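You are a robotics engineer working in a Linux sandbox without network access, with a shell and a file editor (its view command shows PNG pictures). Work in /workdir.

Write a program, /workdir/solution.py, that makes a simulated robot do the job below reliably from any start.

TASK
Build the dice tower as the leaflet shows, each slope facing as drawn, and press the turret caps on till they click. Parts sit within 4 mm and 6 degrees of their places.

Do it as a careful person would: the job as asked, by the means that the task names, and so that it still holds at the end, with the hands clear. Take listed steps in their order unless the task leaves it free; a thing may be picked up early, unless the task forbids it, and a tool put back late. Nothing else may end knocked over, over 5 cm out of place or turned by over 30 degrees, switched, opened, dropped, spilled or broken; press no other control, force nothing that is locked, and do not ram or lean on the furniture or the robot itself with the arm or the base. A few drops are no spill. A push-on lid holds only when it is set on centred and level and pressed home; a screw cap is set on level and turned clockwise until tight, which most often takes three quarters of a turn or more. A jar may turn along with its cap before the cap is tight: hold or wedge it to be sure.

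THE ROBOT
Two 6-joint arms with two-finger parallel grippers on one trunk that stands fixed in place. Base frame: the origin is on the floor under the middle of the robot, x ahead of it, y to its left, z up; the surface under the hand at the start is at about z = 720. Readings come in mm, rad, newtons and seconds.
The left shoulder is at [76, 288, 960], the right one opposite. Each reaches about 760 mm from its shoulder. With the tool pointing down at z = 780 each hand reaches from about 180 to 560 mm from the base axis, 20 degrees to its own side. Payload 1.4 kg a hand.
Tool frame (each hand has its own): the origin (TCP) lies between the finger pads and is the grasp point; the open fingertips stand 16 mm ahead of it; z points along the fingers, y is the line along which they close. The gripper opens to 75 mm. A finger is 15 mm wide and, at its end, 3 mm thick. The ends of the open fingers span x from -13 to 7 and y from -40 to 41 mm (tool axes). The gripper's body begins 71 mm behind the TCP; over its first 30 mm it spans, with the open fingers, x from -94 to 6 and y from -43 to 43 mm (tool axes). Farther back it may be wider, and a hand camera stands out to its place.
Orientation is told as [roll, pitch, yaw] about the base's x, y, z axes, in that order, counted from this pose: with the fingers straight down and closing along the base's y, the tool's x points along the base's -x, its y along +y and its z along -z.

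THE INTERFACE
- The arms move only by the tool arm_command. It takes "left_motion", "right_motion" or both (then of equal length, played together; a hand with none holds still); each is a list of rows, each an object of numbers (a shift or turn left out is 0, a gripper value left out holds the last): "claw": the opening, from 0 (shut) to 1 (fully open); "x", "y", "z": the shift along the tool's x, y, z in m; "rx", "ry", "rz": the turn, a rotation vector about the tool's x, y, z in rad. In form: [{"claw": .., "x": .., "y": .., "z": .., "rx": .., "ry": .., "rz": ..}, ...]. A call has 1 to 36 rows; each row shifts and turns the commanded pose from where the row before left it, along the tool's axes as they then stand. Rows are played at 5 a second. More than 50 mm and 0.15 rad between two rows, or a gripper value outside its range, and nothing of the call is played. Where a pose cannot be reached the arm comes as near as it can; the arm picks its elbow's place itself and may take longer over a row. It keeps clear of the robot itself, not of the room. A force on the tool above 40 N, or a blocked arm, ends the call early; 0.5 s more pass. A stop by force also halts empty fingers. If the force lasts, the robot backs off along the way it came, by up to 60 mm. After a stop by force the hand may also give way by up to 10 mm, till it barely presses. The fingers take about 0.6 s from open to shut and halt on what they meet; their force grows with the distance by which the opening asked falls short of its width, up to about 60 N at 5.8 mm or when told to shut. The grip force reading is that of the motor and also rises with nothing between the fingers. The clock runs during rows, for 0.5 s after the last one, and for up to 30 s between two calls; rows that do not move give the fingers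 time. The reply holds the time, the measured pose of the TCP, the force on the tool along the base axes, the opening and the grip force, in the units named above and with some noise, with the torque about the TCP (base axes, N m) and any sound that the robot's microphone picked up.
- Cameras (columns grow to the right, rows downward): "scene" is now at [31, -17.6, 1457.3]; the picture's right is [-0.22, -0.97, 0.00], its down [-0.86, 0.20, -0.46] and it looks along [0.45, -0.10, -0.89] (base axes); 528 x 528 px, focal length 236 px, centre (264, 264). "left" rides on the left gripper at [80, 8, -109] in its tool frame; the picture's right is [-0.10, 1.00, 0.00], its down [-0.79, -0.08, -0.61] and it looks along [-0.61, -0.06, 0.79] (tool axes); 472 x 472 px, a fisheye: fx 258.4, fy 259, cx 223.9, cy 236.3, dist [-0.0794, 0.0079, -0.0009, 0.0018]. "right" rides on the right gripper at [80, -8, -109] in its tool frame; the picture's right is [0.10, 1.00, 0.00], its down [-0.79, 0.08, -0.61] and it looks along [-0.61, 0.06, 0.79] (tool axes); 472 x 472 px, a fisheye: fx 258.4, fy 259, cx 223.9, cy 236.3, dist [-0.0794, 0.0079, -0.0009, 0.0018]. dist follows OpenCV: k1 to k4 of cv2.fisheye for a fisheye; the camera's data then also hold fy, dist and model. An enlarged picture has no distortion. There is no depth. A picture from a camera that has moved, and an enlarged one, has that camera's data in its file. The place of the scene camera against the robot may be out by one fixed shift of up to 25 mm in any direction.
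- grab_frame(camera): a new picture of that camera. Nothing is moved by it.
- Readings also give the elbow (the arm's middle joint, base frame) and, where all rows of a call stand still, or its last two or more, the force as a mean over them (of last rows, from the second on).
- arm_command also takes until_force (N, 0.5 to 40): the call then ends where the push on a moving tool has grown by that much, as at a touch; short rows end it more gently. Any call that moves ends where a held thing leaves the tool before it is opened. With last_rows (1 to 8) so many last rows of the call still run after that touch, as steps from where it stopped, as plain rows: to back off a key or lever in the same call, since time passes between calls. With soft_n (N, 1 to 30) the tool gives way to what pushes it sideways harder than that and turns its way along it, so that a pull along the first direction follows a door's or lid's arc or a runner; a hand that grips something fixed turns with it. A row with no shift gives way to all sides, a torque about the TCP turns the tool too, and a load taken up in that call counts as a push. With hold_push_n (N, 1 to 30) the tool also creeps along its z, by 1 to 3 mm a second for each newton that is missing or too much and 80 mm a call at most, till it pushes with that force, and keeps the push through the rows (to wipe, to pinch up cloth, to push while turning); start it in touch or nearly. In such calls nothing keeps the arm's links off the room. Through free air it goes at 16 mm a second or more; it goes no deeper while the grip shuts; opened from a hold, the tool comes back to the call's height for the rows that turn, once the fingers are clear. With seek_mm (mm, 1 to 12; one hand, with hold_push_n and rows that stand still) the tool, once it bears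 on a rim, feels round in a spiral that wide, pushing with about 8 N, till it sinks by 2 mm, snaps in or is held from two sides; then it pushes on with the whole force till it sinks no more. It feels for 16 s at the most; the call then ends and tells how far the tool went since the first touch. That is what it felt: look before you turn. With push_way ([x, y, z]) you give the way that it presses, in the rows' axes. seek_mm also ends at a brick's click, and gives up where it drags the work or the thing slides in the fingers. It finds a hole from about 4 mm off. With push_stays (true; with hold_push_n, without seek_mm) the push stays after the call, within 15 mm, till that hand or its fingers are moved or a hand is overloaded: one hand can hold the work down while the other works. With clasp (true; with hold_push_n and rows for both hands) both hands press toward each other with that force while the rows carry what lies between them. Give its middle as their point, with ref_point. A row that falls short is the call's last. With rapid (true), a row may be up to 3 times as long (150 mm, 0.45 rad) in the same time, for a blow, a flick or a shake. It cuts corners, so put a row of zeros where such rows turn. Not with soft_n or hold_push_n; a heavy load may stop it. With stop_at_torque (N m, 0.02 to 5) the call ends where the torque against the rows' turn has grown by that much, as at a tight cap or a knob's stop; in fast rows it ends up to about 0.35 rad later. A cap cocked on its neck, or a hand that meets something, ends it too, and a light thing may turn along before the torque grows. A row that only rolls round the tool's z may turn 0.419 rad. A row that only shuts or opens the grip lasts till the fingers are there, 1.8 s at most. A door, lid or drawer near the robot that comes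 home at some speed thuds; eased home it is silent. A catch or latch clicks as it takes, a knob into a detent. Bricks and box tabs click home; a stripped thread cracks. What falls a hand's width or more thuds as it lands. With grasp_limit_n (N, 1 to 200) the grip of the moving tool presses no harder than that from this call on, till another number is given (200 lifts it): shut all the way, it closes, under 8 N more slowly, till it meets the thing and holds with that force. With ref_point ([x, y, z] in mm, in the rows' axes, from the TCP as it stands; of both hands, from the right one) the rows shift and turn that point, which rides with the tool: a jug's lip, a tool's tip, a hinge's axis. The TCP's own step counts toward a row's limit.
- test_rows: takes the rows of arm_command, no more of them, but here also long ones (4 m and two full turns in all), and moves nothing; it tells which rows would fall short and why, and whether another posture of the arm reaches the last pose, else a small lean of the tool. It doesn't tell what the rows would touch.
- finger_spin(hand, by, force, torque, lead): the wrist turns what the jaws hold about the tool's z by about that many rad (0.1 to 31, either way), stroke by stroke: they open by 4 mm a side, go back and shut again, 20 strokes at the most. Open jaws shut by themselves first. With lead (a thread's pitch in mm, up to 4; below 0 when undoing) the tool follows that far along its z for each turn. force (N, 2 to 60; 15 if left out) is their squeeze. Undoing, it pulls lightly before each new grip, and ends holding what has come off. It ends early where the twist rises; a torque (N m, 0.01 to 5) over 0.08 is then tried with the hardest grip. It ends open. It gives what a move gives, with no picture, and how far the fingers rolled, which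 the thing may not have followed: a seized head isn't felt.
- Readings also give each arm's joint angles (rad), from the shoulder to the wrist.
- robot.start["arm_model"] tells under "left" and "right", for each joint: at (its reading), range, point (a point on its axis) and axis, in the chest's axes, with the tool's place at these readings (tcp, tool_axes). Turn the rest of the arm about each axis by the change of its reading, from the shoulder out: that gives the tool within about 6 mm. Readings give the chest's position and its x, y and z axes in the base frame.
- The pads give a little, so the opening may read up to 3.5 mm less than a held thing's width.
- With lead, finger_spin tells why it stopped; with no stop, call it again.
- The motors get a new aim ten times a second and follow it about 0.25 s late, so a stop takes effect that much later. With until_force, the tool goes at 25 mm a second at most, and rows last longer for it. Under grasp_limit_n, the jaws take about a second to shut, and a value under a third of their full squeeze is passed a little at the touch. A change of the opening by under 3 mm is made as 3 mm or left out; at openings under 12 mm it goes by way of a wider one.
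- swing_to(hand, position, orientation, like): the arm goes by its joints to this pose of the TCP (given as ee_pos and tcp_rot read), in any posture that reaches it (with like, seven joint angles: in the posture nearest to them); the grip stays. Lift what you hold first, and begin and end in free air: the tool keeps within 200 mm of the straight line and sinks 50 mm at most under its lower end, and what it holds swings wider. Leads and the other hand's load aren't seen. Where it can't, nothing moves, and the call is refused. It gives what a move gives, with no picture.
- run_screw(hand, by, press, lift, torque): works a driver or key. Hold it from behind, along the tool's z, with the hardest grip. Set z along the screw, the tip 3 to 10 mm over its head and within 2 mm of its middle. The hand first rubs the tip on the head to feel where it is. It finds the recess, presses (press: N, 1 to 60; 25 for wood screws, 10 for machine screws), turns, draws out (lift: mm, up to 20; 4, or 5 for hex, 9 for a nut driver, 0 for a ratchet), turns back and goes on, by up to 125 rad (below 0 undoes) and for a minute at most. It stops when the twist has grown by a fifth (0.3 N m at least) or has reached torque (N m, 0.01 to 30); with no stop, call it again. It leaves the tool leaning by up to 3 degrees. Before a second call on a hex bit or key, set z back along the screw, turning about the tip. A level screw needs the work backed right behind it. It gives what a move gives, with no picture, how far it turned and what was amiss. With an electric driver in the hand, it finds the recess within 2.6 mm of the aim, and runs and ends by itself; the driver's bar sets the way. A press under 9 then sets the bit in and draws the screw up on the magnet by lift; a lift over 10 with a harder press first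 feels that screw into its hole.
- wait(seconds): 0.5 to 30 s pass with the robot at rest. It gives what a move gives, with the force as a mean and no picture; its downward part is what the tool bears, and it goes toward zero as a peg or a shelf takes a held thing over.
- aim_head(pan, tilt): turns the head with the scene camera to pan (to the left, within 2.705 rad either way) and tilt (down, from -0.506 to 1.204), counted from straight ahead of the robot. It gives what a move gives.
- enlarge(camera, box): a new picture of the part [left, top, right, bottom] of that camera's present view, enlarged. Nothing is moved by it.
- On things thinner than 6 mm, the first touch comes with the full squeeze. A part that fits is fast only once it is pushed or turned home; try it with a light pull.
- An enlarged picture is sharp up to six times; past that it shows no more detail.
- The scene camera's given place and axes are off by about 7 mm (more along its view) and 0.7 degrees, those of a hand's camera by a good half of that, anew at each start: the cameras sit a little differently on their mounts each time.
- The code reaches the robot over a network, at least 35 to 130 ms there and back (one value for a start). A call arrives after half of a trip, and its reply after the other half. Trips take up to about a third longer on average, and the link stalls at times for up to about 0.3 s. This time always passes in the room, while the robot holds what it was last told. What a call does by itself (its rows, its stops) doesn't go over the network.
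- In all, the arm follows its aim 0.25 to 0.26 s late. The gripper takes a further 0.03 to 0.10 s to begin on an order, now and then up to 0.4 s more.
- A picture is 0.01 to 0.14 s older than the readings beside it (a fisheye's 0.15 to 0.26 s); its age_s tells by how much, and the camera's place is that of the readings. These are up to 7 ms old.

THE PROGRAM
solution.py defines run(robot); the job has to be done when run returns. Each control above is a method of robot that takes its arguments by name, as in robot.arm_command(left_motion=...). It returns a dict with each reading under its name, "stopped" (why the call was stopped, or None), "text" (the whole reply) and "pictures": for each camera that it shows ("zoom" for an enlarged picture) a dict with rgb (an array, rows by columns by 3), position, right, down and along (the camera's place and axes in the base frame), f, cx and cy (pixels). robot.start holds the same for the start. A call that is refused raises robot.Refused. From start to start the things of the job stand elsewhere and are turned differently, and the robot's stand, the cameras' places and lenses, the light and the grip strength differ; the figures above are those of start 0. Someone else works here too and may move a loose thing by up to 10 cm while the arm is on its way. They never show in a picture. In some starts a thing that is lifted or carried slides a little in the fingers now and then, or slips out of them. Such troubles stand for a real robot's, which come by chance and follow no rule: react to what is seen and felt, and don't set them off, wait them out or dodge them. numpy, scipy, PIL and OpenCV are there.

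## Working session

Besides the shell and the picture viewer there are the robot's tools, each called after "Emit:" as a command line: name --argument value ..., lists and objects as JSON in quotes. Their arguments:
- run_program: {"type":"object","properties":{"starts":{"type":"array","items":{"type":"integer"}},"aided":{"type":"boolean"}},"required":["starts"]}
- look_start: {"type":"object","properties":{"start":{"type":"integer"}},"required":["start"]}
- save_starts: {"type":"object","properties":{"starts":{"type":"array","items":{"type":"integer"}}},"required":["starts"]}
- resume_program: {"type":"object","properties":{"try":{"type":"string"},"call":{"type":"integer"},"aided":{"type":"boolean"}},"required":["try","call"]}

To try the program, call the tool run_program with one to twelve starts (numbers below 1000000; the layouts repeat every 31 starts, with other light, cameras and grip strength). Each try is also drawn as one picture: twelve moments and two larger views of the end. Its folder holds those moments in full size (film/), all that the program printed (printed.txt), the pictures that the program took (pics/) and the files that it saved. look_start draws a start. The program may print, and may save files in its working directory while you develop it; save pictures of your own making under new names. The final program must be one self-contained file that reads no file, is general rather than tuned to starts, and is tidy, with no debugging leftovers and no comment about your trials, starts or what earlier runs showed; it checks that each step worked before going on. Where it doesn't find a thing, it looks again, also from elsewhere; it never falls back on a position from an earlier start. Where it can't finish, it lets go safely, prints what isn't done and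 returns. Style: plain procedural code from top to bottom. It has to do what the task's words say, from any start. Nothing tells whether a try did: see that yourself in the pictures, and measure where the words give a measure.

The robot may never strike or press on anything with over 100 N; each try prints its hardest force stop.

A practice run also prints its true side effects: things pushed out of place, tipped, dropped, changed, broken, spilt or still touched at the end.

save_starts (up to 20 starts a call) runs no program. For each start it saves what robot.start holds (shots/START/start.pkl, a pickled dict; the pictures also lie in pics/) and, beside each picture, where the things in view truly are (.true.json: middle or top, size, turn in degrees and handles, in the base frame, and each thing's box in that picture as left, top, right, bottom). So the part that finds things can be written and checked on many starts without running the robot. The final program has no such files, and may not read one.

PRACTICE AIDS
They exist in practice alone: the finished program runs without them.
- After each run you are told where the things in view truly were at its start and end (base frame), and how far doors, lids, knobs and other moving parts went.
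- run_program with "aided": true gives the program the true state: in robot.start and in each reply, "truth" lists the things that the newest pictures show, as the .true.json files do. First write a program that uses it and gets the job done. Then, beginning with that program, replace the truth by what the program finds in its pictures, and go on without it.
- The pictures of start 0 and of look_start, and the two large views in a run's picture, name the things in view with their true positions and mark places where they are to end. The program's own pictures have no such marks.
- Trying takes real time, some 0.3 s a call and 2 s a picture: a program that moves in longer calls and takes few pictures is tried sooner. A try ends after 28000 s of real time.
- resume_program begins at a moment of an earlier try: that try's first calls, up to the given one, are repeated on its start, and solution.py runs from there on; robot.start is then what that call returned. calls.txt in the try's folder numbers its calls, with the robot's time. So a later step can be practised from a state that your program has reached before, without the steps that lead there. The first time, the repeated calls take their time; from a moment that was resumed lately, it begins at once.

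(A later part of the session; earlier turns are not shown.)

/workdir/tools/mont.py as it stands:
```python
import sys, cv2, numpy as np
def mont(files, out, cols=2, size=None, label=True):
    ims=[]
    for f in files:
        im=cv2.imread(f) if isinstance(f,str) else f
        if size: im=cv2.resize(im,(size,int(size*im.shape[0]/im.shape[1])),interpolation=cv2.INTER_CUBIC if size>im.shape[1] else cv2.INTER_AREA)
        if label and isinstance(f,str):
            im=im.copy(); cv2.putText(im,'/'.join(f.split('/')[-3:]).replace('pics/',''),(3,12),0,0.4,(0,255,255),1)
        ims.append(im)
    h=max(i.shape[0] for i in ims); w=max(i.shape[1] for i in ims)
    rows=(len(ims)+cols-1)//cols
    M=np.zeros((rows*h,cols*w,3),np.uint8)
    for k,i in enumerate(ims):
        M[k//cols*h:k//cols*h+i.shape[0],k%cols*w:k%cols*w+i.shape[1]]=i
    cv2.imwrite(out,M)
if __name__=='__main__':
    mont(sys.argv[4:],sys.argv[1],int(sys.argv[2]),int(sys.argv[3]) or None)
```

View /workdir/v/a.png

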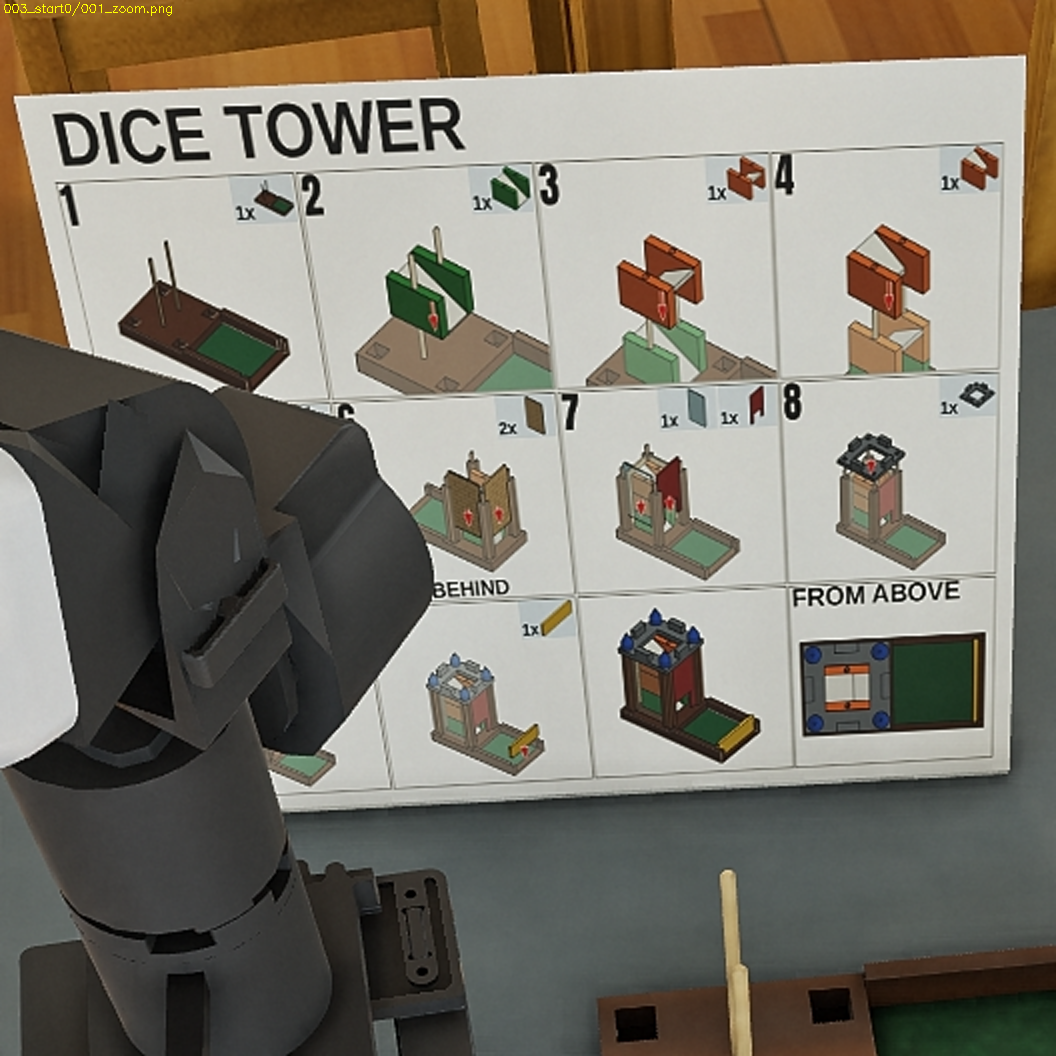

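View /workdir/v/b.png

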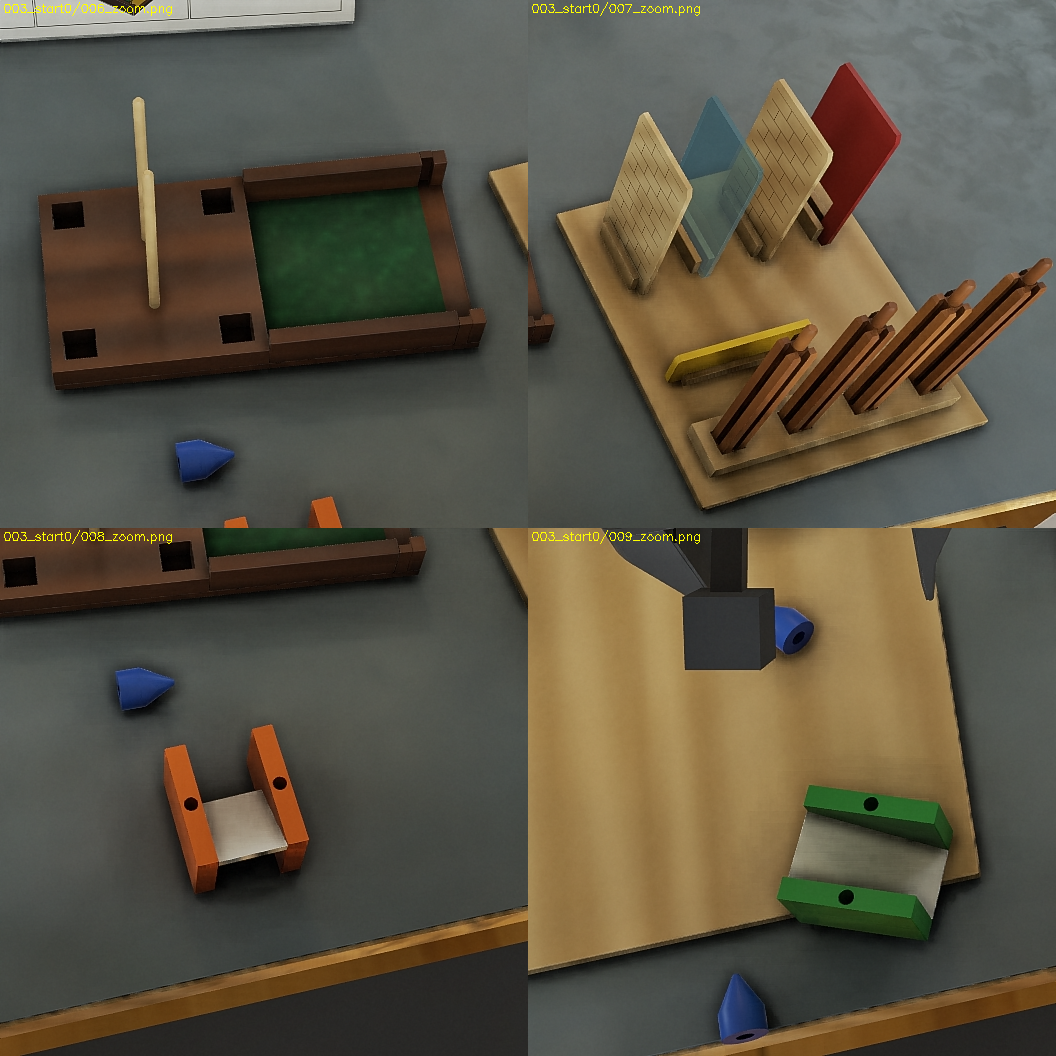

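```bash
cd /workdir; python3 - <<'EOF'
import json,glob,cv2,sys,pickle
sys.path.insert(0,'tools')
from mont import mont
for s in range(20):
    T={}
    for c in ['scene','left','right']:
        for t in json.load(open(f'shots/{s}/pics/000_{c}.true.json'))['things']:
            T[(t['name'],tuple(t['centre']))]=t
    d=pickle.load(open(f'shots/{s}/start.pkl','rb'))
    print('--',s,d['left_ee_pos'],d['right_ee_pos'],d['head pan, tilt'])
    print('  ; '.join(f"{t['name'].replace('dice ','').replace('tower ','').replace('turret ','').replace(' panel','').replace('corner ','')} {[int(x) for x in t['centre']]} y{t['yaw']:.0f} t{t['tilt']}" for k,t in sorted(T.items())))
ims=[]
for s in range(12):
    d=pickle.load(open(f'shots/{s}/start.pkl','rb'))
    im=d['pictures']['scene']['rgb'][90:390,60:480,::-1].copy()
    cv2.putText(im,str(s),(3,15),0,0.6,(0,255,255),2)
    ims.append(im)
mont(ims,'v/a.png',3)
EOF
```

```text
-- 0 [321.4, 79.8, 944.2] [269.6, -575.3, 945.1] [-0.223, 1.091]
post [296, -352, 813] y-85 t0  ; post [300, -407, 813] y-85 t0  ; post [304, -462, 813] y-85 t0  ; post [309, -517, 813] y-85 t0  ; chute [289, -110, 742] y1 t0  ; chute [539, 379, 742] y117 t0  ; ramp [275, 116, 750] y-111 t0  ; base [489, -139, 792] y-96 t0  ; end fence [364, -387, 745] y-85 t0  ; gate [488, -502, 794] y5 t0  ; crown [561, 169, 739] y80 t6  ; cap [375, -83, 731] y178 t90  ; cap [426, 151, 739] y17 t90  ; wall [475, -338, 794] y5 t0  ; wall [484, -448, 794] y5 t0  ; window [479, -393, 794] y5 t0
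-- 1 [319.2, 89.2, 944.7] [230.9, -501.9, 966.6] [-0.209, 0.918]
post [337, -495, 813] y-100 t0  ; post [346, -440, 813] y-100 t0  ; post [356, -386, 813] y-100 t0  ; post [366, -332, 813] y-100 t0  ; chute [344, -202, 742] y55 t0  ; chute [575, 413, 742] y43 t0  ; ramp [419, -78, 742] y4 t0  ; base [590, -96, 792] y-87 t0  ; end fence [423, -383, 745] y-100 t0  ; gate [514, -526, 794] y-10 t0  ; crown [585, 124, 741] y-104 t0  ; cap [313, 14, 731] y-174 t90  ; cap [420, 189, 739] y144 t90  ; wall [524, -472, 794] y-10 t0  ; wall [543, -364, 794] y-10 t0  ; window [533, -418, 794] y-10 t0
-- 2 [383.5, 424.7, 947.3] [238.4, -596.9, 943.7] [-0.311, 1.056]
post [347, -408, 813] y-87 t0  ; post [350, -463, 813] y-87 t0  ; post [352, -518, 813] y-87 t0  ; post [355, -573, 813] y-87 t0  ; chute [351, 109, 750] y-91 t0  ; chute [710, 233, 742] y-23 t0  ; ramp [373, -188, 742] y-155 t0  ; base [570, -188, 792] y-91 t0  ; end fence [414, -445, 745] y-87 t0  ; gate [535, -564, 794] y3 t0  ; crown [489, 51, 741] y-91 t0  ; cap [275, 36, 735] y-168 t0  ; cap [457, 149, 743] y-91 t0  ; wall [527, -400, 794] y3 t0  ; wall [532, -509, 794] y3 t0  ; window [530, -455, 794] y3 t0
-- 3 [291.5, 164.6, 1004.4] [278.9, -435.2, 995.1] [0.003, 1.201]
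post [233, -419, 813] y-96 t0  ; post [238, -364, 813] y-96 t0  ; post [243, -310, 813] y-96 t0  ; post [250, -245, 814] y-96 t7  ; chute [250, 351, 750] y-113 t0  ; chute [418, 221, 750] y60 t0  ; ramp [489, 98, 742] y140 t0  ; base [431, -51, 792] y171 t0  ; end fence [310, -301, 745] y-96 t0  ; gate [412, -437, 794] y-6 t0  ; crown [511, 455, 738] y30 t5  ; cap [360, 73, 731] y127 t90  ; cap [375, 337, 743] y-90 t0  ; wall [417, -382, 794] y-6 t0  ; wall [428, -272, 794] y-6 t0  ; window [423, -327, 794] y-6 t0
-- 4 [320.1, 93.7, 944.3] [354.3, -174.2, 943.8] [-0.035, 1.08]
post [245, -424, 813] y-93 t0  ; post [248, -369, 813] y-93 t0  ; post [251, -314, 813] y-93 t0  ; post [254, -259, 813] y-93 t0  ; chute [236, 390, 750] y147 t0  ; chute [536, 117, 742] y-56 t0  ; ramp [248, 14, 742] y90 t0  ; base [434, -51, 792] y-158 t0  ; end fence [317, -303, 745] y-93 t0  ; gate [424, -434, 794] y-3 t0  ; crown [288, 184, 741] y-83 t0  ; cap [364, 324, 743] y-93 t0  ; cap [434, 109, 731] y99 t90  ; wall [427, -379, 794] y-3 t0  ; wall [434, -270, 794] y-3 t0  ; window [431, -325, 794] y-3 t0
-- 5 [363.6, 156.6, 944.5] [350.0, -182.9, 943.9] [0.024, 1.049]
post [339, -405, 813] y-91 t0  ; post [341, -350, 813] y-91 t0  ; post [342, -295, 813] y-91 t0  ; post [343, -240, 813] y-91 t0  ; chute [360, 305, 750] y169 t0  ; chute [392, 69, 742] y-22 t0  ; ramp [362, 478, 742] y-176 t0  ; base [589, -4, 792] y72 t0  ; end fence [407, -281, 745] y-91 t0  ; gate [519, -409, 794] y-1 t0  ; crown [553, 291, 741] y82 t0  ; cap [430, 350, 739] y-30 t90  ; cap [742, 326, 731] y0 t90  ; wall [521, -354, 794] y-1 t0  ; wall [523, -244, 794] y-1 t0  ; window [522, -299, 794] y-1 t0
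-- 6 [307.6, 133.8, 1011.7] [248.9, -477.8, 1015.3] [-0.145, 1.07]
post [304, -467, 813] y-93 t0  ; post [307, -412, 813] y-93 t0  ; post [309, -357, 813] y-93 t0  ; post [312, -303, 813] y-93 t0  ; chute [354, -160, 742] y0 t0  ; chute [435, 173, 750] y96 t0  ; ramp [436, 371, 750] y132 t0  ; base [492, -99, 792] y-91 t0  ; end fence [375, -346, 745] y-93 t0  ; gate [484, -477, 794] y-3 t0  ; crown [562, 186, 741] y-159 t0  ; cap [341, 407, 731] y101 t90  ; cap [411, 245, 739] y79 t90  ; wall [486, -422, 794] y-3 t0  ; wall [492, -312, 794] y-3 t0  ; window [489, -367, 794] y-3 t0
-- 7 [324.3, 70.1, 944.2] [369.6, -272.8, 943.6] [-0.258, 1.084]
post [296, -503, 813] y-94 t0  ; post [300, -449, 813] y-94 t0  ; post [303, -394, 813] y-94 t0  ; post [307, -339, 813] y-94 t0  ; chute [282, 100, 750] y-115 t0  ; chute [304, -37, 742] y-129 t0  ; ramp [656, 363, 742] y-65 t0  ; base [492, -100, 792] y-102 t0  ; end fence [369, -383, 745] y-94 t0  ; gate [476, -515, 794] y-4 t0  ; crown [547, 133, 741] y105 t6  ; cap [369, 335, 732] y13 t84  ; cap [425, 237, 743] y-90 t0  ; wall [479, -460, 794] y-4 t0  ; wall [486, -350, 794] y-4 t0  ; window [483, -405, 794] y-4 t0
-- 8 [294.7, 414.8, 1007.2] [224.9, -505.3, 982.9] [-0.091, 0.864]
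post [349, -507, 813] y-91 t0  ; post [350, -452, 813] y-91 t0  ; post [351, -397, 813] y-91 t0  ; post [351, -342, 813] y-91 t0  ; chute [349, 145, 750] y-75 t0  ; chute [444, 433, 742] y-159 t0  ; ramp [375, -163, 742] y-20 t0  ; base [566, -147, 792] y-89 t0  ; end fence [416, -383, 745] y-91 t0  ; gate [529, -509, 794] y-1 t0  ; crown [636, 64, 738] y-179 t5  ; cap [337, -7, 731] y-164 t90  ; cap [505, 188, 739] y13 t90  ; wall [530, -454, 794] y-1 t0  ; wall [531, -345, 794] y-1 t0  ; window [531, -400, 794] y-1 t0
-- 9 [297.3, 151.8, 1001.1] [265.0, -459.2, 1011.6] [-0.049, 0.843]
post [337, -236, 813] y-85 t0  ; post [342, -290, 813] y-85 t0  ; post [347, -345, 813] y-85 t0  ; post [352, -400, 813] y-85 t0  ; chute [315, 375, 750] y-140 t0  ; chute [336, 35, 742] y39 t0  ; ramp [580, 504, 742] y-74 t0  ; base [539, 28, 792] y168 t0  ; end fence [405, -270, 745] y-85 t0  ; gate [531, -384, 794] y5 t0  ; crown [510, 240, 741] y-90 t0  ; cap [386, 187, 739] y87 t90  ; cap [427, 343, 739] y97 t90  ; wall [516, -219, 794] y5 t0  ; wall [526, -329, 794] y5 t0  ; window [521, -274, 794] y5 t0
-- 10 [263.0, 74.9, 993.1] [222.2, -504.0, 1021.8] [-0.176, 1.037]
post [336, -506, 813] y-101 t0  ; post [346, -452, 813] y-101 t0  ; post [357, -398, 813] y-101 t0  ; post [367, -344, 813] y-101 t0  ; chute [416, 346, 747] y-128 t10  ; chute [623, 217, 747] y80 t8  ; ramp [373, 223, 750] y110 t0  ; base [583, -122, 792] y-84 t0  ; end fence [423, -396, 745] y-101 t0  ; gate [513, -540, 794] y-11 t0  ; crown [391, -40, 733] y19 t0  ; cap [442, 139, 739] y84 t90  ; cap [507, 23, 728] y-175 t117  ; wall [523, -486, 794] y-11 t0  ; wall [544, -378, 794] y-11 t0  ; window [533, -432, 794] y-11 t0
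-- 11 [331.5, 520.9, 945.2] [322.0, -529.7, 947.3] [0.003, 0.99]
post [331, -391, 813] y-101 t0  ; post [342, -337, 813] y-101 t0  ; post [352, -283, 813] y-101 t0  ; post [363, -229, 813] y-101 t0  ; chute [340, 443, 747] y70 t10  ; chute [368, 343, 750] y-115 t0  ; ramp [348, 59, 742] y57 t0  ; base [550, -40, 792] y-16 t0  ; end fence [419, -281, 745] y-101 t0  ; gate [508, -426, 794] y-11 t0  ; crown [491, 176, 741] y79 t0  ; cap [479, 321, 739] y136 t90  ; cap [636, 506, 731] y117 t90  ; wall [518, -372, 794] y-11 t0  ; wall [540, -264, 794] y-11 t0  ; window [529, -318, 794] y-11 t0
-- 12 [315.0, 104.6, 943.9] [326.9, -519.3, 943.4] [0.04, 1.189]
post [244, -416, 813] y-93 t0  ; post [248, -361, 813] y-95 t0  ; post [250, -306, 813] y-93 t0  ; post [253, -251, 813] y-93 t0  ; chute [254, 93, 742] y26 t0  ; chute [294, 312, 750] y-108 t0  ; ramp [504, 401, 749] y112 t10  ; base [482, 22, 792] y-86 t0  ; end fence [316, -295, 745] y-93 t0  ; gate [424, -426, 794] y-3 t0  ; crown [292, -50, 733] y-59 t0  ; cap [274, 497, 731] y162 t90  ; cap [383, 302, 739] y77 t90  ; wall [427, -371, 794] y-3 t0  ; wall [433, -261, 794] y-3 t0  ; window [430, -316, 794] y-3 t0
-- 13 [307.3, 131.5, 1011.6] [252.9, -478.3, 997.9] [-0.154, 0.953]
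post [276, -447, 813] y-97 t0  ; post [283, -392, 813] y-97 t0  ; post [290, -338, 813] y-97 t0  ; post [296, -283, 813] y-97 t0  ; chute [363, 320, 750] y35 t0  ; chute [373, -35, 742] y-71 t0  ; ramp [319, -153, 742] y80 t0  ; base [537, -74, 792] y69 t0  ; end fence [356, -331, 745] y-97 t0  ; gate [455, -469, 794] y-7 t0  ; crown [558, 162, 741] y27 t0  ; cap [268, 7, 731] y-121 t90  ; cap [429, 227, 739] y-129 t90  ; wall [462, -414, 794] y-7 t0  ; wall [475, -305, 794] y-7 t0  ; window [468, -360, 794] y-7 t0
-- 14 [310.2, 118.9, 944.3] [305.0, -547.4, 945.8] [-0.248, 1.159]
post [343, -435, 813] y-102 t0  ; post [355, -381, 813] y-102 t0  ; post [367, -327, 813] y-102 t0  ; post [379, -274, 813] y-102 t0  ; chute [338, 158, 750] y3 t0  ; chute [630, 309, 747] y-104 t10  ; ramp [348, -78, 742] y44 t0  ; base [556, -45, 792] y42 t0  ; end fence [434, -327, 745] y-102 t0  ; gate [519, -474, 794] y-12 t0  ; crown [522, 198, 741] y-90 t0  ; cap [296, 255, 731] y137 t90  ; cap [461, 301, 739] y107 t90  ; wall [531, -420, 794] y-12 t0  ; wall [555, -313, 794] y-12 t0  ; window [543, -366, 794] y-12 t0
-- 15 [282.7, 429.2, 996.2] [289.9, -561.7, 945.8] [-0.017, 0.993]
post [393, -296, 813] y-89 t0  ; post [395, -351, 813] y-89 t0  ; post [396, -406, 813] y-89 t0  ; post [397, -461, 813] y-89 t0  ; chute [361, 124, 747] y-175 t10  ; chute [427, 398, 747] y98 t8  ; ramp [442, -126, 742] y-90 t0  ; base [625, -60, 792] y-123 t0  ; end fence [459, -334, 745] y-89 t0  ; gate [577, -456, 794] y1 t0  ; crown [559, 170, 741] y22 t0  ; cap [408, 499, 731] y81 t90  ; cap [515, 277, 739] y-42 t90  ; wall [573, -291, 794] y1 t0  ; wall [576, -401, 794] y1 t0  ; window [574, -346, 794] y1 t0
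-- 16 [271.3, 21.9, 966.3] [290.7, -265.6, 965.8] [-0.342, 1.061]
post [300, -341, 813] y-89 t0  ; post [301, -396, 813] y-89 t0  ; post [302, -451, 813] y-89 t0  ; post [303, -506, 813] y-89 t0  ; chute [439, 37, 742] y-84 t0  ; chute [714, 267, 742] y-7 t0  ; ramp [276, -30, 742] y-180 t0  ; base [469, -145, 792] y-135 t0  ; end fence [366, -380, 745] y-89 t0  ; gate [483, -503, 794] y1 t0  ; crown [561, 138, 739] y7 t6  ; cap [398, 216, 739] y-91 t90  ; cap [481, 238, 739] y-76 t90  ; wall [480, -338, 794] y1 t0  ; wall [482, -448, 794] y1 t0  ; window [481, -393, 794] y1 t0
-- 17 [286.2, 429.2, 977.8] [287.0, -563.1, 944.3] [-0.155, 1.134]
post [396, -343, 813] y-88 t0  ; post [398, -398, 813] y-88 t0  ; post [400, -453, 813] y-88 t0  ; post [402, -508, 813] y-88 t0  ; chute [460, 280, 750] y23 t0  ; chute [539, 388, 742] y-18 t0  ; ramp [373, -197, 742] y5 t0  ; base [624, -120, 792] y-123 t0  ; end fence [463, -381, 745] y-88 t0  ; gate [582, -501, 794] y2 t0  ; crown [614, 121, 741] y83 t0  ; cap [525, 237, 743] y-90 t0  ; cap [746, 429, 731] y-31 t90  ; wall [576, -336, 794] y2 t0  ; wall [580, -446, 794] y2 t0  ; window [578, -391, 794] y2 t0
-- 18 [370.4, 450.1, 943.9] [263.1, -582.4, 943.8] [-0.232, 1.031]
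post [301, -501, 813] y-98 t0  ; post [308, -447, 813] y-98 t0  ; post [316, -393, 813] y-98 t0  ; post [324, -338, 813] y-98 t0  ; chute [317, 45, 747] y137 t10  ; chute [351, 193, 750] y116 t0  ; ramp [571, 413, 742] y-167 t0  ; base [498, -143, 792] y144 t0  ; end fence [383, -387, 745] y-98 t0  ; gate [479, -527, 794] y-8 t0  ; crown [534, 114, 741] y175 t0  ; cap [228, 39, 731] y-165 t90  ; cap [448, 256, 739] y125 t90  ; wall [487, -473, 794] y-8 t0  ; wall [502, -364, 794] y-8 t0  ; window [494, -418, 794] y-8 t0
-- 19 [373.0, 447.0, 943.9] [217.0, -511.9, 976.7] [-0.255, 1.019]
post [338, -535, 813] y-96 t0  ; post [344, -481, 813] y-96 t0  ; post [350, -426, 813] y-96 t0  ; post [355, -371, 813] y-96 t0  ; chute [348, -80, 742] y-9 t0  ; chute [369, 147, 750] y-84 t0  ; ramp [377, 65, 750] y-84 t0  ; base [547, -152, 792] y47 t0  ; end fence [416, -418, 745] y-96 t0  ; gate [517, -554, 794] y-6 t0  ; crown [526, 98, 741] y-166 t0  ; cap [437, 312, 728] y89 t117  ; cap [475, 184, 739] y-91 t90  ; wall [523, -499, 794] y-6 t0  ; wall [534, -390, 794] y-6 t0  ; window [529, -444, 794] y-6 t0
```

View /workdir/v/a.png

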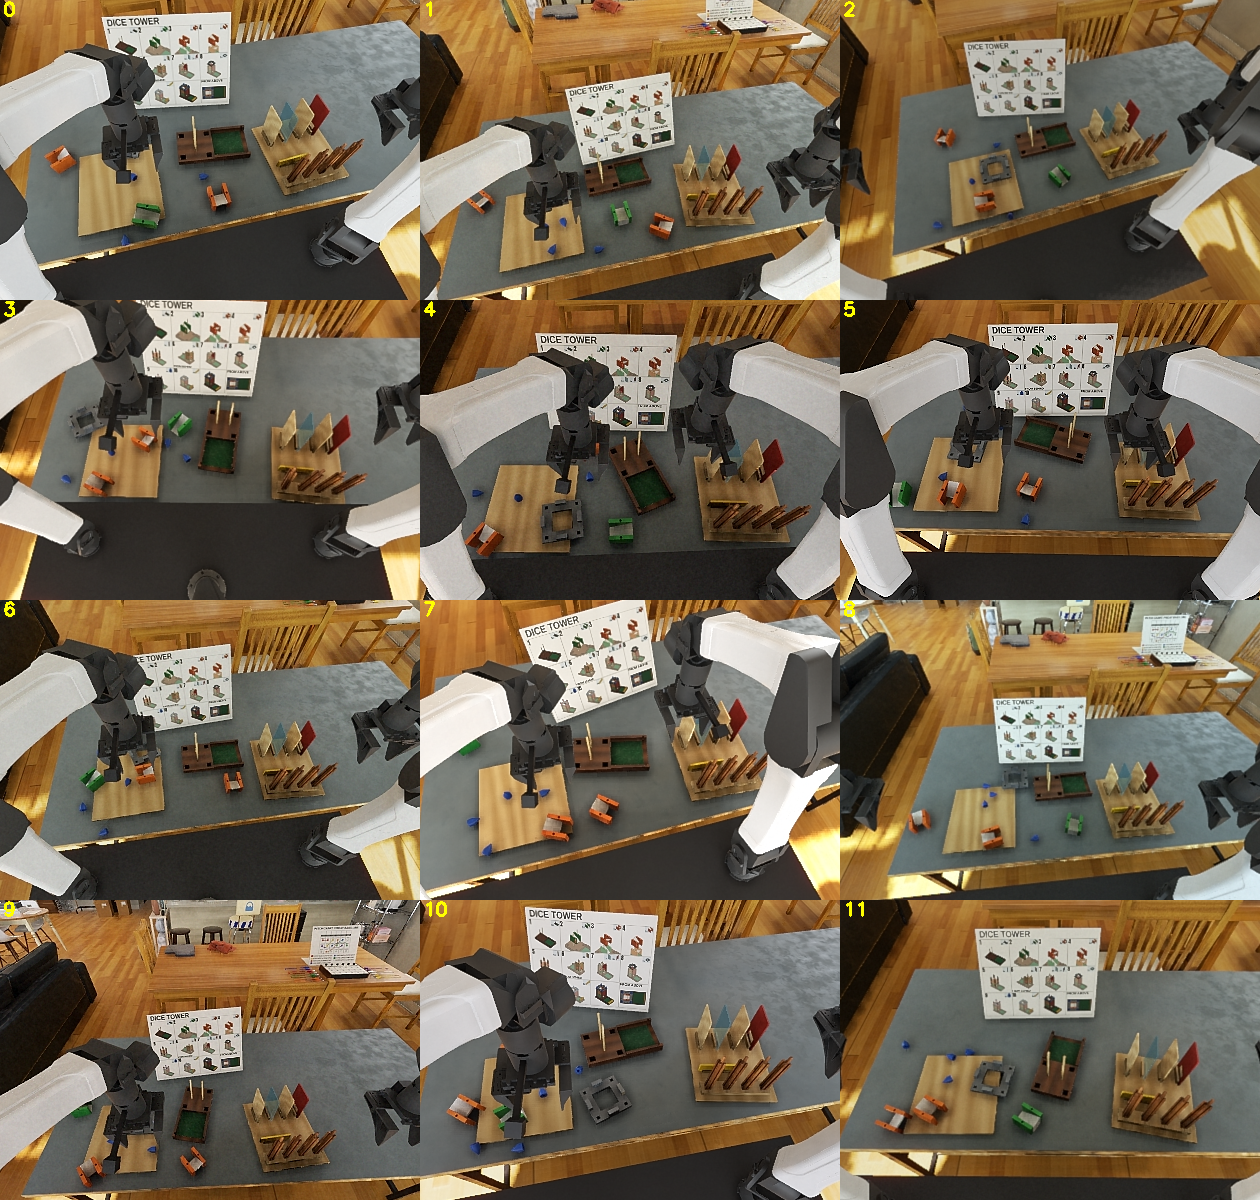

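```bash
cd /workdir; cat > solution.py <<'EOF'
import numpy as np, json
def run(robot):
    robot.enlarge(camera="scene", box=[185,105,335,255])
    for r in range(3):
        for c in range(4):
            x=198+c*30; y=128+r*28
            robot.enlarge(camera="scene", box=[x-8,y-8,x+40,y+40])
    for y in (200,270):
        for x in (80,150,220,290,360):
            robot.enlarge(camera="scene", box=[x,y,x+88,y+88])
EOF
```

```text
(no output)
```

Emit:
run_program --starts '[11]'

```text
start 11: the program ran to its end; ended at 3 s after 23 calls; force stops 0; side effects: none; picture: runs/004_start11/film.png
truly, at the start (base frame, mm): dice tower base middle [550.0, -40.0, 792.0], turned -16.0 degrees; dice ramp middle [348.0, 59.0, 742.0], turned 57.0 degrees; dice chute middle [340.0, 443.0, 747.0], turned 70.0 degrees; dice chute middle [368.0, 343.0, 750.0], turned -115.0 degrees; corner post middle [363.0, -229.0, 813.0], turned -101.0 degrees; corner post middle [352.0, -283.0, 813.0], turned -101.0 degrees; corner post middle [342.0, -337.0, 813.0], turned -101.0 degrees; corner post middle [331.0, -391.0, 813.0], turned -101.0 degrees; wall panel middle [540.0, -264.0, 794.0], turned -11.0 degrees; wall panel middle [518.0, -372.0, 794.0], turned -11.0 degrees; gate panel middle [508.0, -426.0, 794.0], turned -11.0 degrees; window panel middle [529.0, -318.0, 794.0], turned -11.0 degrees; tower crown middle [491.0, 176.0, 741.0], turned 79.0 degrees; end fence middle [419.0, -281.0, 745.0], turned -101.0 degrees; turret cap middle [636.0, 506.0, 731.0], turned 117.0 degrees; turret cap middle [479.0, 321.0, 739.0], turned 136.0 degrees
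truly, at the end (base frame, mm): dice tower base middle [550.0, -40.0, 792.0], turned -16.0 degrees; dice ramp middle [348.0, 59.0, 742.0], turned 57.0 degrees; dice chute middle [340.0, 443.0, 747.0], turned 70.0 degrees; dice chute middle [368.0, 343.0, 750.0], turned -115.0 degrees; corner post middle [363.0, -229.0, 813.0], turned -101.0 degrees; corner post middle [352.0, -283.0, 813.0], turned -101.0 degrees; corner post middle [342.0, -337.0, 813.0], turned -101.0 degrees; corner post middle [331.0, -391.0, 813.0], turned -101.0 degrees; wall panel middle [540.0, -264.0, 794.0], turned -11.0 degrees; wall panel middle [518.0, -372.0, 794.0], turned -11.0 degrees; gate panel middle [508.0, -426.0, 794.0], turned -11.0 degrees; window panel middle [529.0, -318.0, 794.0], turned -11.0 degrees; tower crown middle [491.0, 176.0, 741.0], turned 79.0 degrees; end fence middle [419.0, -281.0, 745.0], turned -101.0 degrees; turret cap middle [636.0, 506.0, 731.0], turned 117.0 degrees; turret cap middle [479.0, 321.0, 739.0], turned 136.0 degrees
```

```bash
cd /workdir; R=runs/004_start11/pics; python3 tools/mont.py v/a.png 3 440 $R/00[2-9]_zoom.png $R/01[0-3]_zoom.png; python3 tools/mont.py v/b.png 3 440 $R/01[4-9]_zoom.png $R/02[0-2]_zoom.png
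```

```text
(no output)
```

View /workdir/v/a.png

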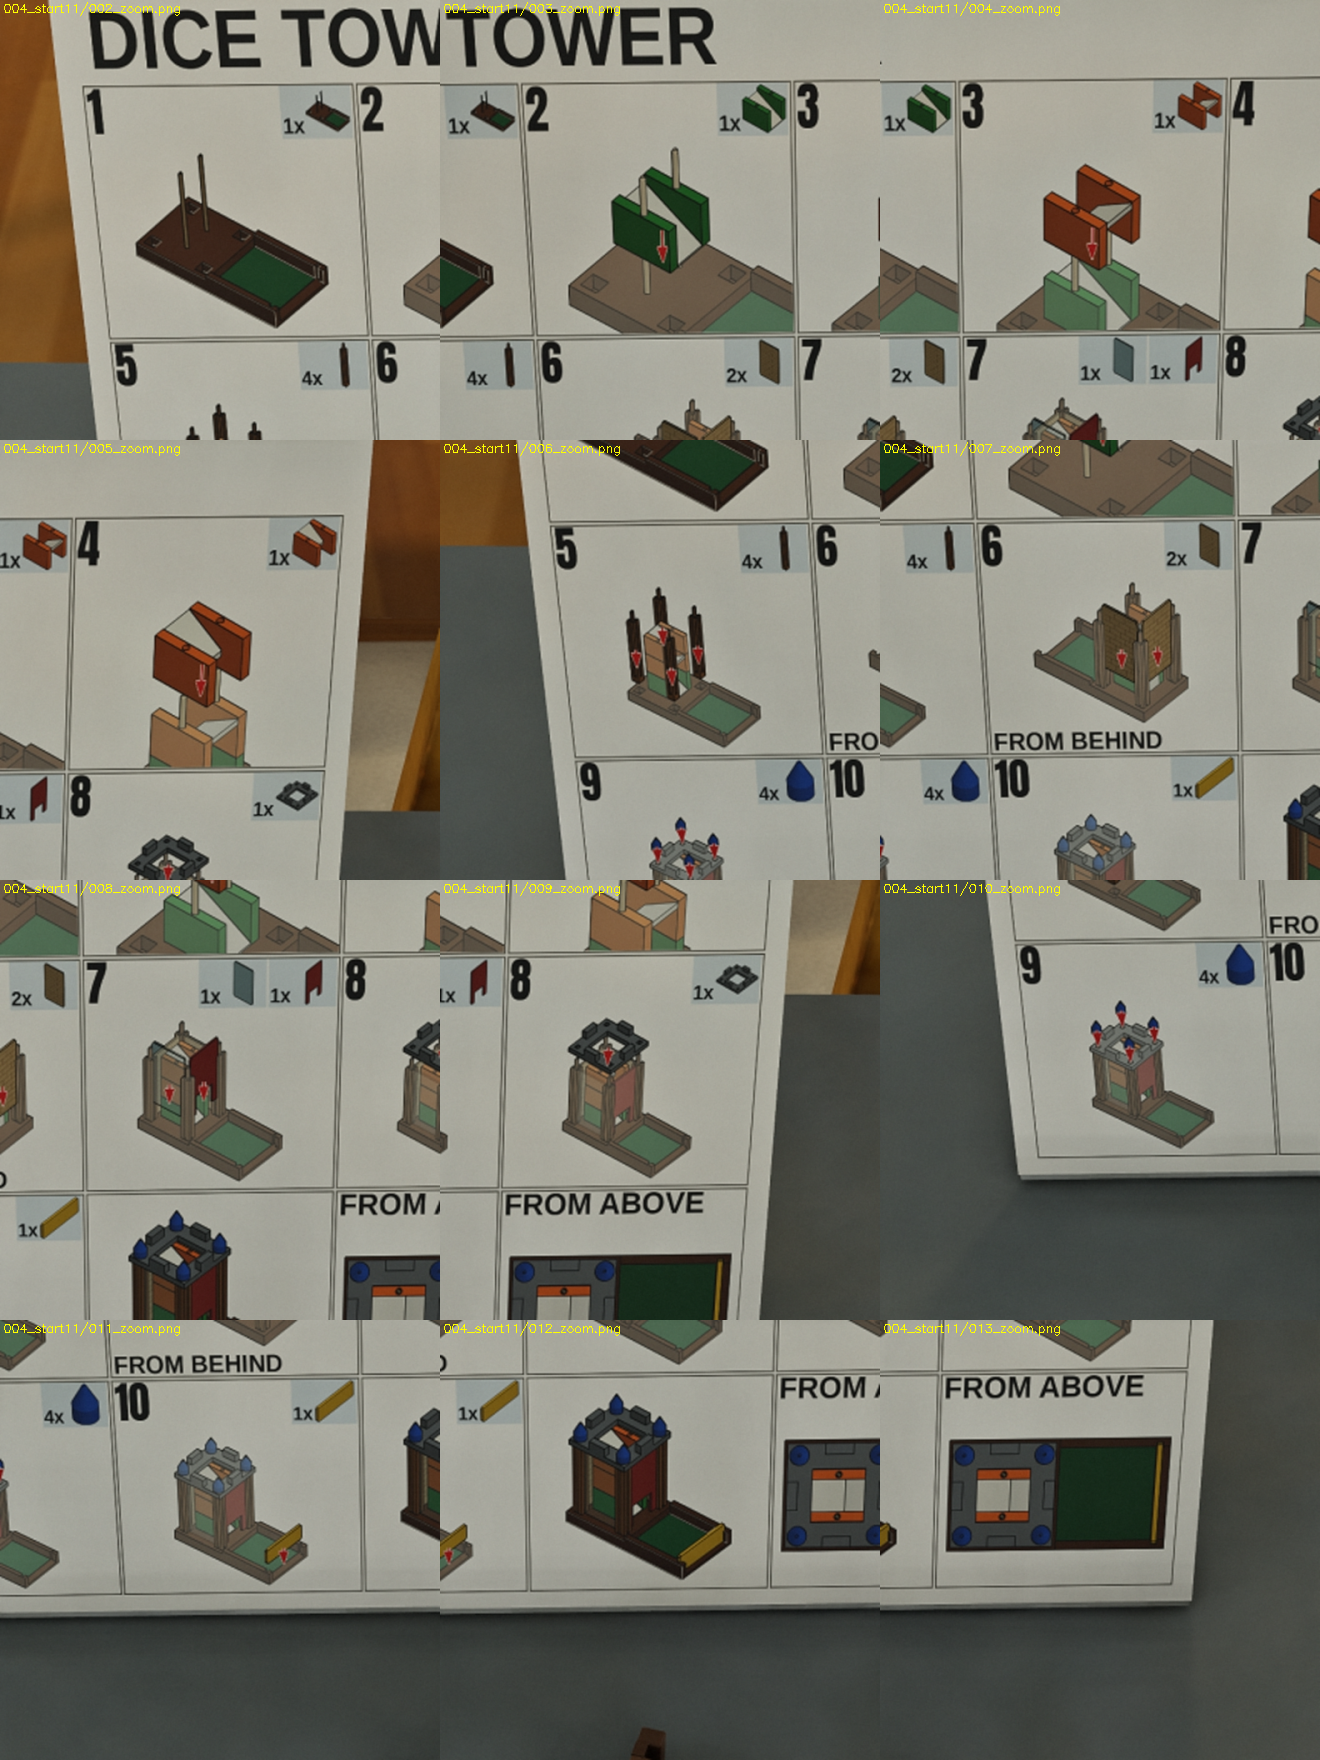

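View /workdir/v/b.png

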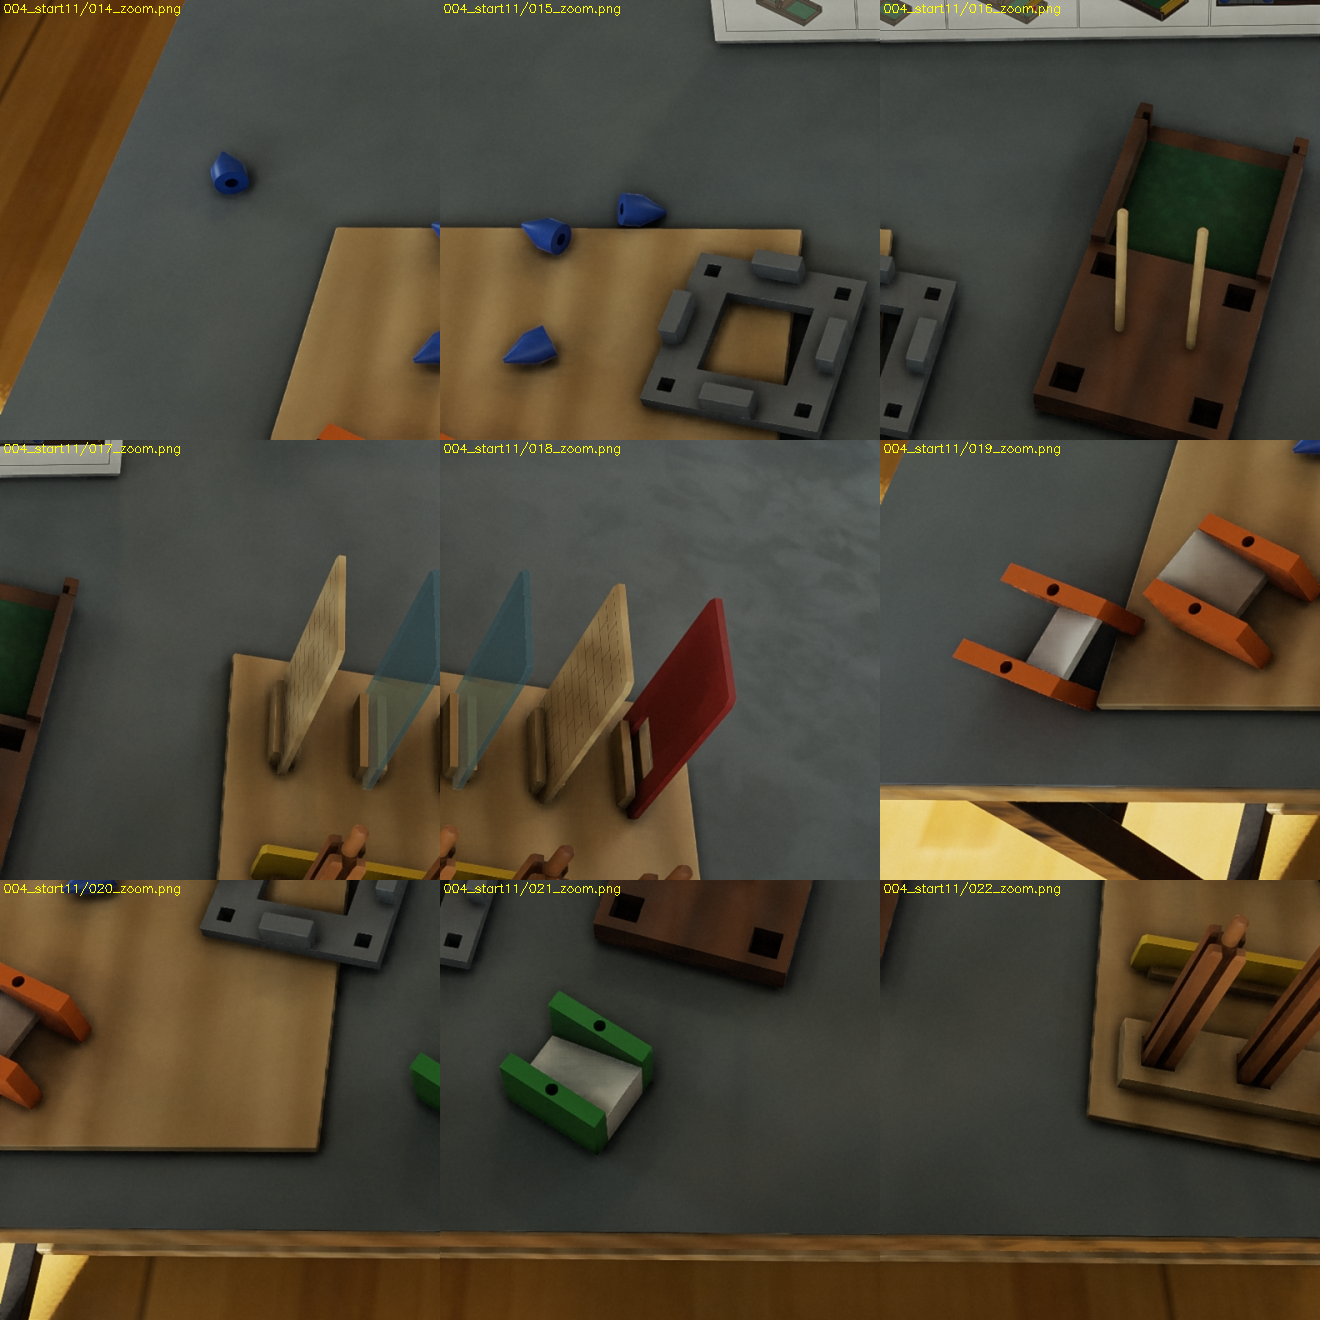

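```bash
cd /workdir; cat > solution.py <<'EOF'
import numpy as np, json, time, os, sys
def run(robot):
    print(os.getcwd(), os.path.exists('/workdir/tools/mont.py'), sys.version, os.cpu_count())
    import cv2, scipy; print(cv2.__version__, scipy.__version__, np.__version__)
    def show(r,t0):
        print(round(time.time()-t0,2), r['time'], r['left_ee_pos'], r['left_tcp_rot'], r['left_contact_force'], r['left_joint angles'], list(r['pictures'].keys()), r['stopped'])
    t0=time.time(); r=robot.arm_command(left_motion=[{"x":0.0}]); show(r,t0); print(r['text']); print(r.keys(), type(r['pictures']))
    for d in [dict(z=0.03),dict(z=-0.03),dict(x=0.03),dict(x=-0.03),dict(y=0.03),dict(y=-0.03)]:
        t0=time.time(); r=robot.arm_command(left_motion=[d]); print(d,end=' '); show(r,t0)
        t0=time.time(); r=robot.wait(seconds=1); show(r,t0)
    for ax in 'xyz':
        for k in range(8):
            t0=time.time(); r=robot.arm_command(left_motion=[{ax:0.001}]); print(ax,end=' '); show(r,t0)
        for k in range(8):
            t0=time.time(); r=robot.arm_command(left_motion=[{ax:-0.001}]); print('-'+ax,end=' '); show(r,t0)
    t0=time.time(); r=robot.grab_frame(camera='left'); print(time.time()-t0, r.keys(), r['text'])
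    t0=time.time(); r=robot.enlarge(camera='left',box=[100,100,300,300]); print(time.time()-t0, r.keys(), r['text'])
    t0=time.time(); r=robot.test_rows(left_motion=[{'x':-0.4}]); print(time.time()-t0, r.keys(), r['text'])
    t0=time.time(); r=robot.aim_head(pan=0.0,tilt=1.0); print(time.time()-t0, r.keys(), r['text'], r['pictures'].keys())
EOF
```

```text
(no output)
```

Emit:
run_program --starts '[11]'

```text
start 11: the program ran to its end; ended at 56 s after 65 calls; force stops 0; side effects: none; picture: runs/005_start11/film.png
truly, at the start (base frame, mm): dice tower base middle [550.0, -40.0, 792.0], turned -16.0 degrees; dice ramp middle [348.0, 59.0, 742.0], turned 57.0 degrees; dice chute middle [340.0, 443.0, 747.0], turned 70.0 degrees; dice chute middle [368.0, 343.0, 750.0], turned -115.0 degrees; corner post middle [363.0, -229.0, 813.0], turned -101.0 degrees; corner post middle [352.0, -283.0, 813.0], turned -101.0 degrees; corner post middle [342.0, -337.0, 813.0], turned -101.0 degrees; corner post middle [331.0, -391.0, 813.0], turned -101.0 degrees; wall panel middle [540.0, -264.0, 794.0], turned -11.0 degrees; wall panel middle [518.0, -372.0, 794.0], turned -11.0 degrees; gate panel middle [508.0, -426.0, 794.0], turned -11.0 degrees; window panel middle [529.0, -318.0, 794.0], turned -11.0 degrees; tower crown middle [491.0, 176.0, 741.0], turned 79.0 degrees; end fence middle [419.0, -281.0, 745.0], turned -101.0 degrees; turret cap middle [636.0, 506.0, 731.0], turned 117.0 degrees; turret cap middle [479.0, 321.0, 739.0], turned 136.0 degrees
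truly, at the end (base frame, mm): dice tower base middle [550.0, -40.0, 792.0], turned -16.0 degrees; dice ramp middle [348.0, 59.0, 742.0], turned 57.0 degrees; dice chute middle [340.0, 443.0, 747.0], turned 70.0 degrees; dice chute middle [368.0, 343.0, 750.0], turned -115.0 degrees; corner post middle [363.0, -229.0, 813.0], turned -101.0 degrees; corner post middle [352.0, -283.0, 813.0], turned -101.0 degrees; corner post middle [342.0, -337.0, 813.0], turned -101.0 degrees; corner post middle [331.0, -391.0, 813.0], turned -101.0 degrees; wall panel middle [540.0, -264.0, 794.0], turned -11.0 degrees; wall panel middle [518.0, -372.0, 794.0], turned -11.0 degrees; gate panel middle [508.0, -426.0, 794.0], turned -11.0 degrees; window panel middle [529.0, -318.0, 794.0], turned -11.0 degrees; tower crown middle [491.0, 176.0, 741.0], turned 79.0 degrees; end fence middle [419.0, -281.0, 745.0], turned -101.0 degrees; turret cap middle [636.0, 506.0, 731.0], turned 117.0 degrees; turret cap middle [479.0, 321.0, 739.0], turned 136.0 degrees
3, 1.578, -0.606] [] None
-z 1.29 50.1 [330.6, 522.6, 941.2] [0.014, -0.009, 0.009] [0.2, 0.9, -0.3] [-0.613, 0.431, 0.0, 1.45, 1.244, 1.578, -0.606] [] None
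-z 1.43 50.9 [330.4, 522.5, 941.2] [0.014, -0.009, 0.009] [-0.9, 0.0, 0.2] [-0.614, 0.431, 0.0, 1.45, 1.244, 1.578, -0.606] [] None
-z 1.14 51.7 [330.2, 522.5, 941.3] [0.014, -0.007, 0.009] [-1.1, -0.4, -1.3] [-0.614, 0.431, 0.0, 1.45, 1.246, 1.578, -0.606] [] None
-z 1.3 52.5 [330.1, 522.4, 941.3] [0.014, -0.007, 0.009] [-0.4, -1.1, -0.9] [-0.614, 0.431, 0.0, 1.45, 1.246, 1.578, -0.606] [] None
-z 1.32 53.3 [329.8, 522.4, 941.4] [0.012, -0.007, 0.009] [-0.6, -1.0, -1.1] [-0.614, 0.431, 0.0, 1.45, 1.248, 1.578, -0.606] [] None
-z 1.26 54.1 [329.2, 521.9, 941.7] [0.012, -0.003, 0.009] [-0.9, -0.4, -0.4] [-0.614, 0.431, 0.0, 1.45, 1.25, 1.578, -0.606] [] None
1.1527183055877686 dict_keys(['stopped', 'text', 'taken', 'pictures']) taken
0.8726339340209961 dict_keys(['stopped', 'text', '1.89 times; it has an f, cx and cy of its own', 'pictures']) 1.89 times; it has an f, cx and cy of its own
0.3079493045806885 dict_keys(['stopped', 'text', 'left hand would fall short', 'pictures']) left hand would fall short: row 1 (row 1: joint 4 at its end (1 is at the shoulder); short by 302.0 mm and 0.0 rad; no clear posture reaches the last pose from here)
1.6825494766235352 dict_keys(['stopped', 'text', 'time', 'left_ee_pos', 'left_tcp_rot', 'left_contact_force', 'left_wrist_torque', 'left_finger_gap', 'left_gripper_force', 'left_joint angles', 'left_elbow', 'right_ee_pos', 'right_tcp_rot', 'right_contact_force', 'right_wrist_torque', 'right_finger_gap', 'right_gripper_force', 'right_joint angles', 'right_elbow', 'chest position', 'chest axes', 'head pan, tilt', 'pictures']) time: 55.5
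left_ee_pos: [329.0, 521.7, 941.8]
left_tcp_rot: [0.011, -0.003, 0.009]
left_contact_force: [-0.5, -0.2, -0.4]
left_wrist_torque: [0.05, 0.0, 0.0]
left_finger_gap: 74.9
left_gripper_force: 0.0
left_joint angles: [-0.614, 0.431, 0.0, 1.45, 1.251, 1.578, -0.606]
left_elbow: [166.2, 375.0, 1200.1]
right_ee_pos: [322.0, -529.8, 947.3]
right_tcp_rot: [-0.012, -0.009, -0.012]
right_contact_force: [-0.1, 0.4, -0.1]
right_wrist_torque: [-0.02, 0.02, 0.0]
right_finger_gap: 74.9
right_gripper_force: 0.1
right_joint angles: [-0.642, 0.419, 0.0, 1.443, 1.264, 1.576, -0.632]
right_elbow: [162.2, -376.2, 1200.9]
chest position: [0.0, 0.0, 960.1]
chest axes: [[1.0, 0.0, 0.0], [0.0, 1.0, 0.0], [0.0, 0.0, 1.0]]
head pan, tilt: [0.0, 1.0] dict_keys([])
```

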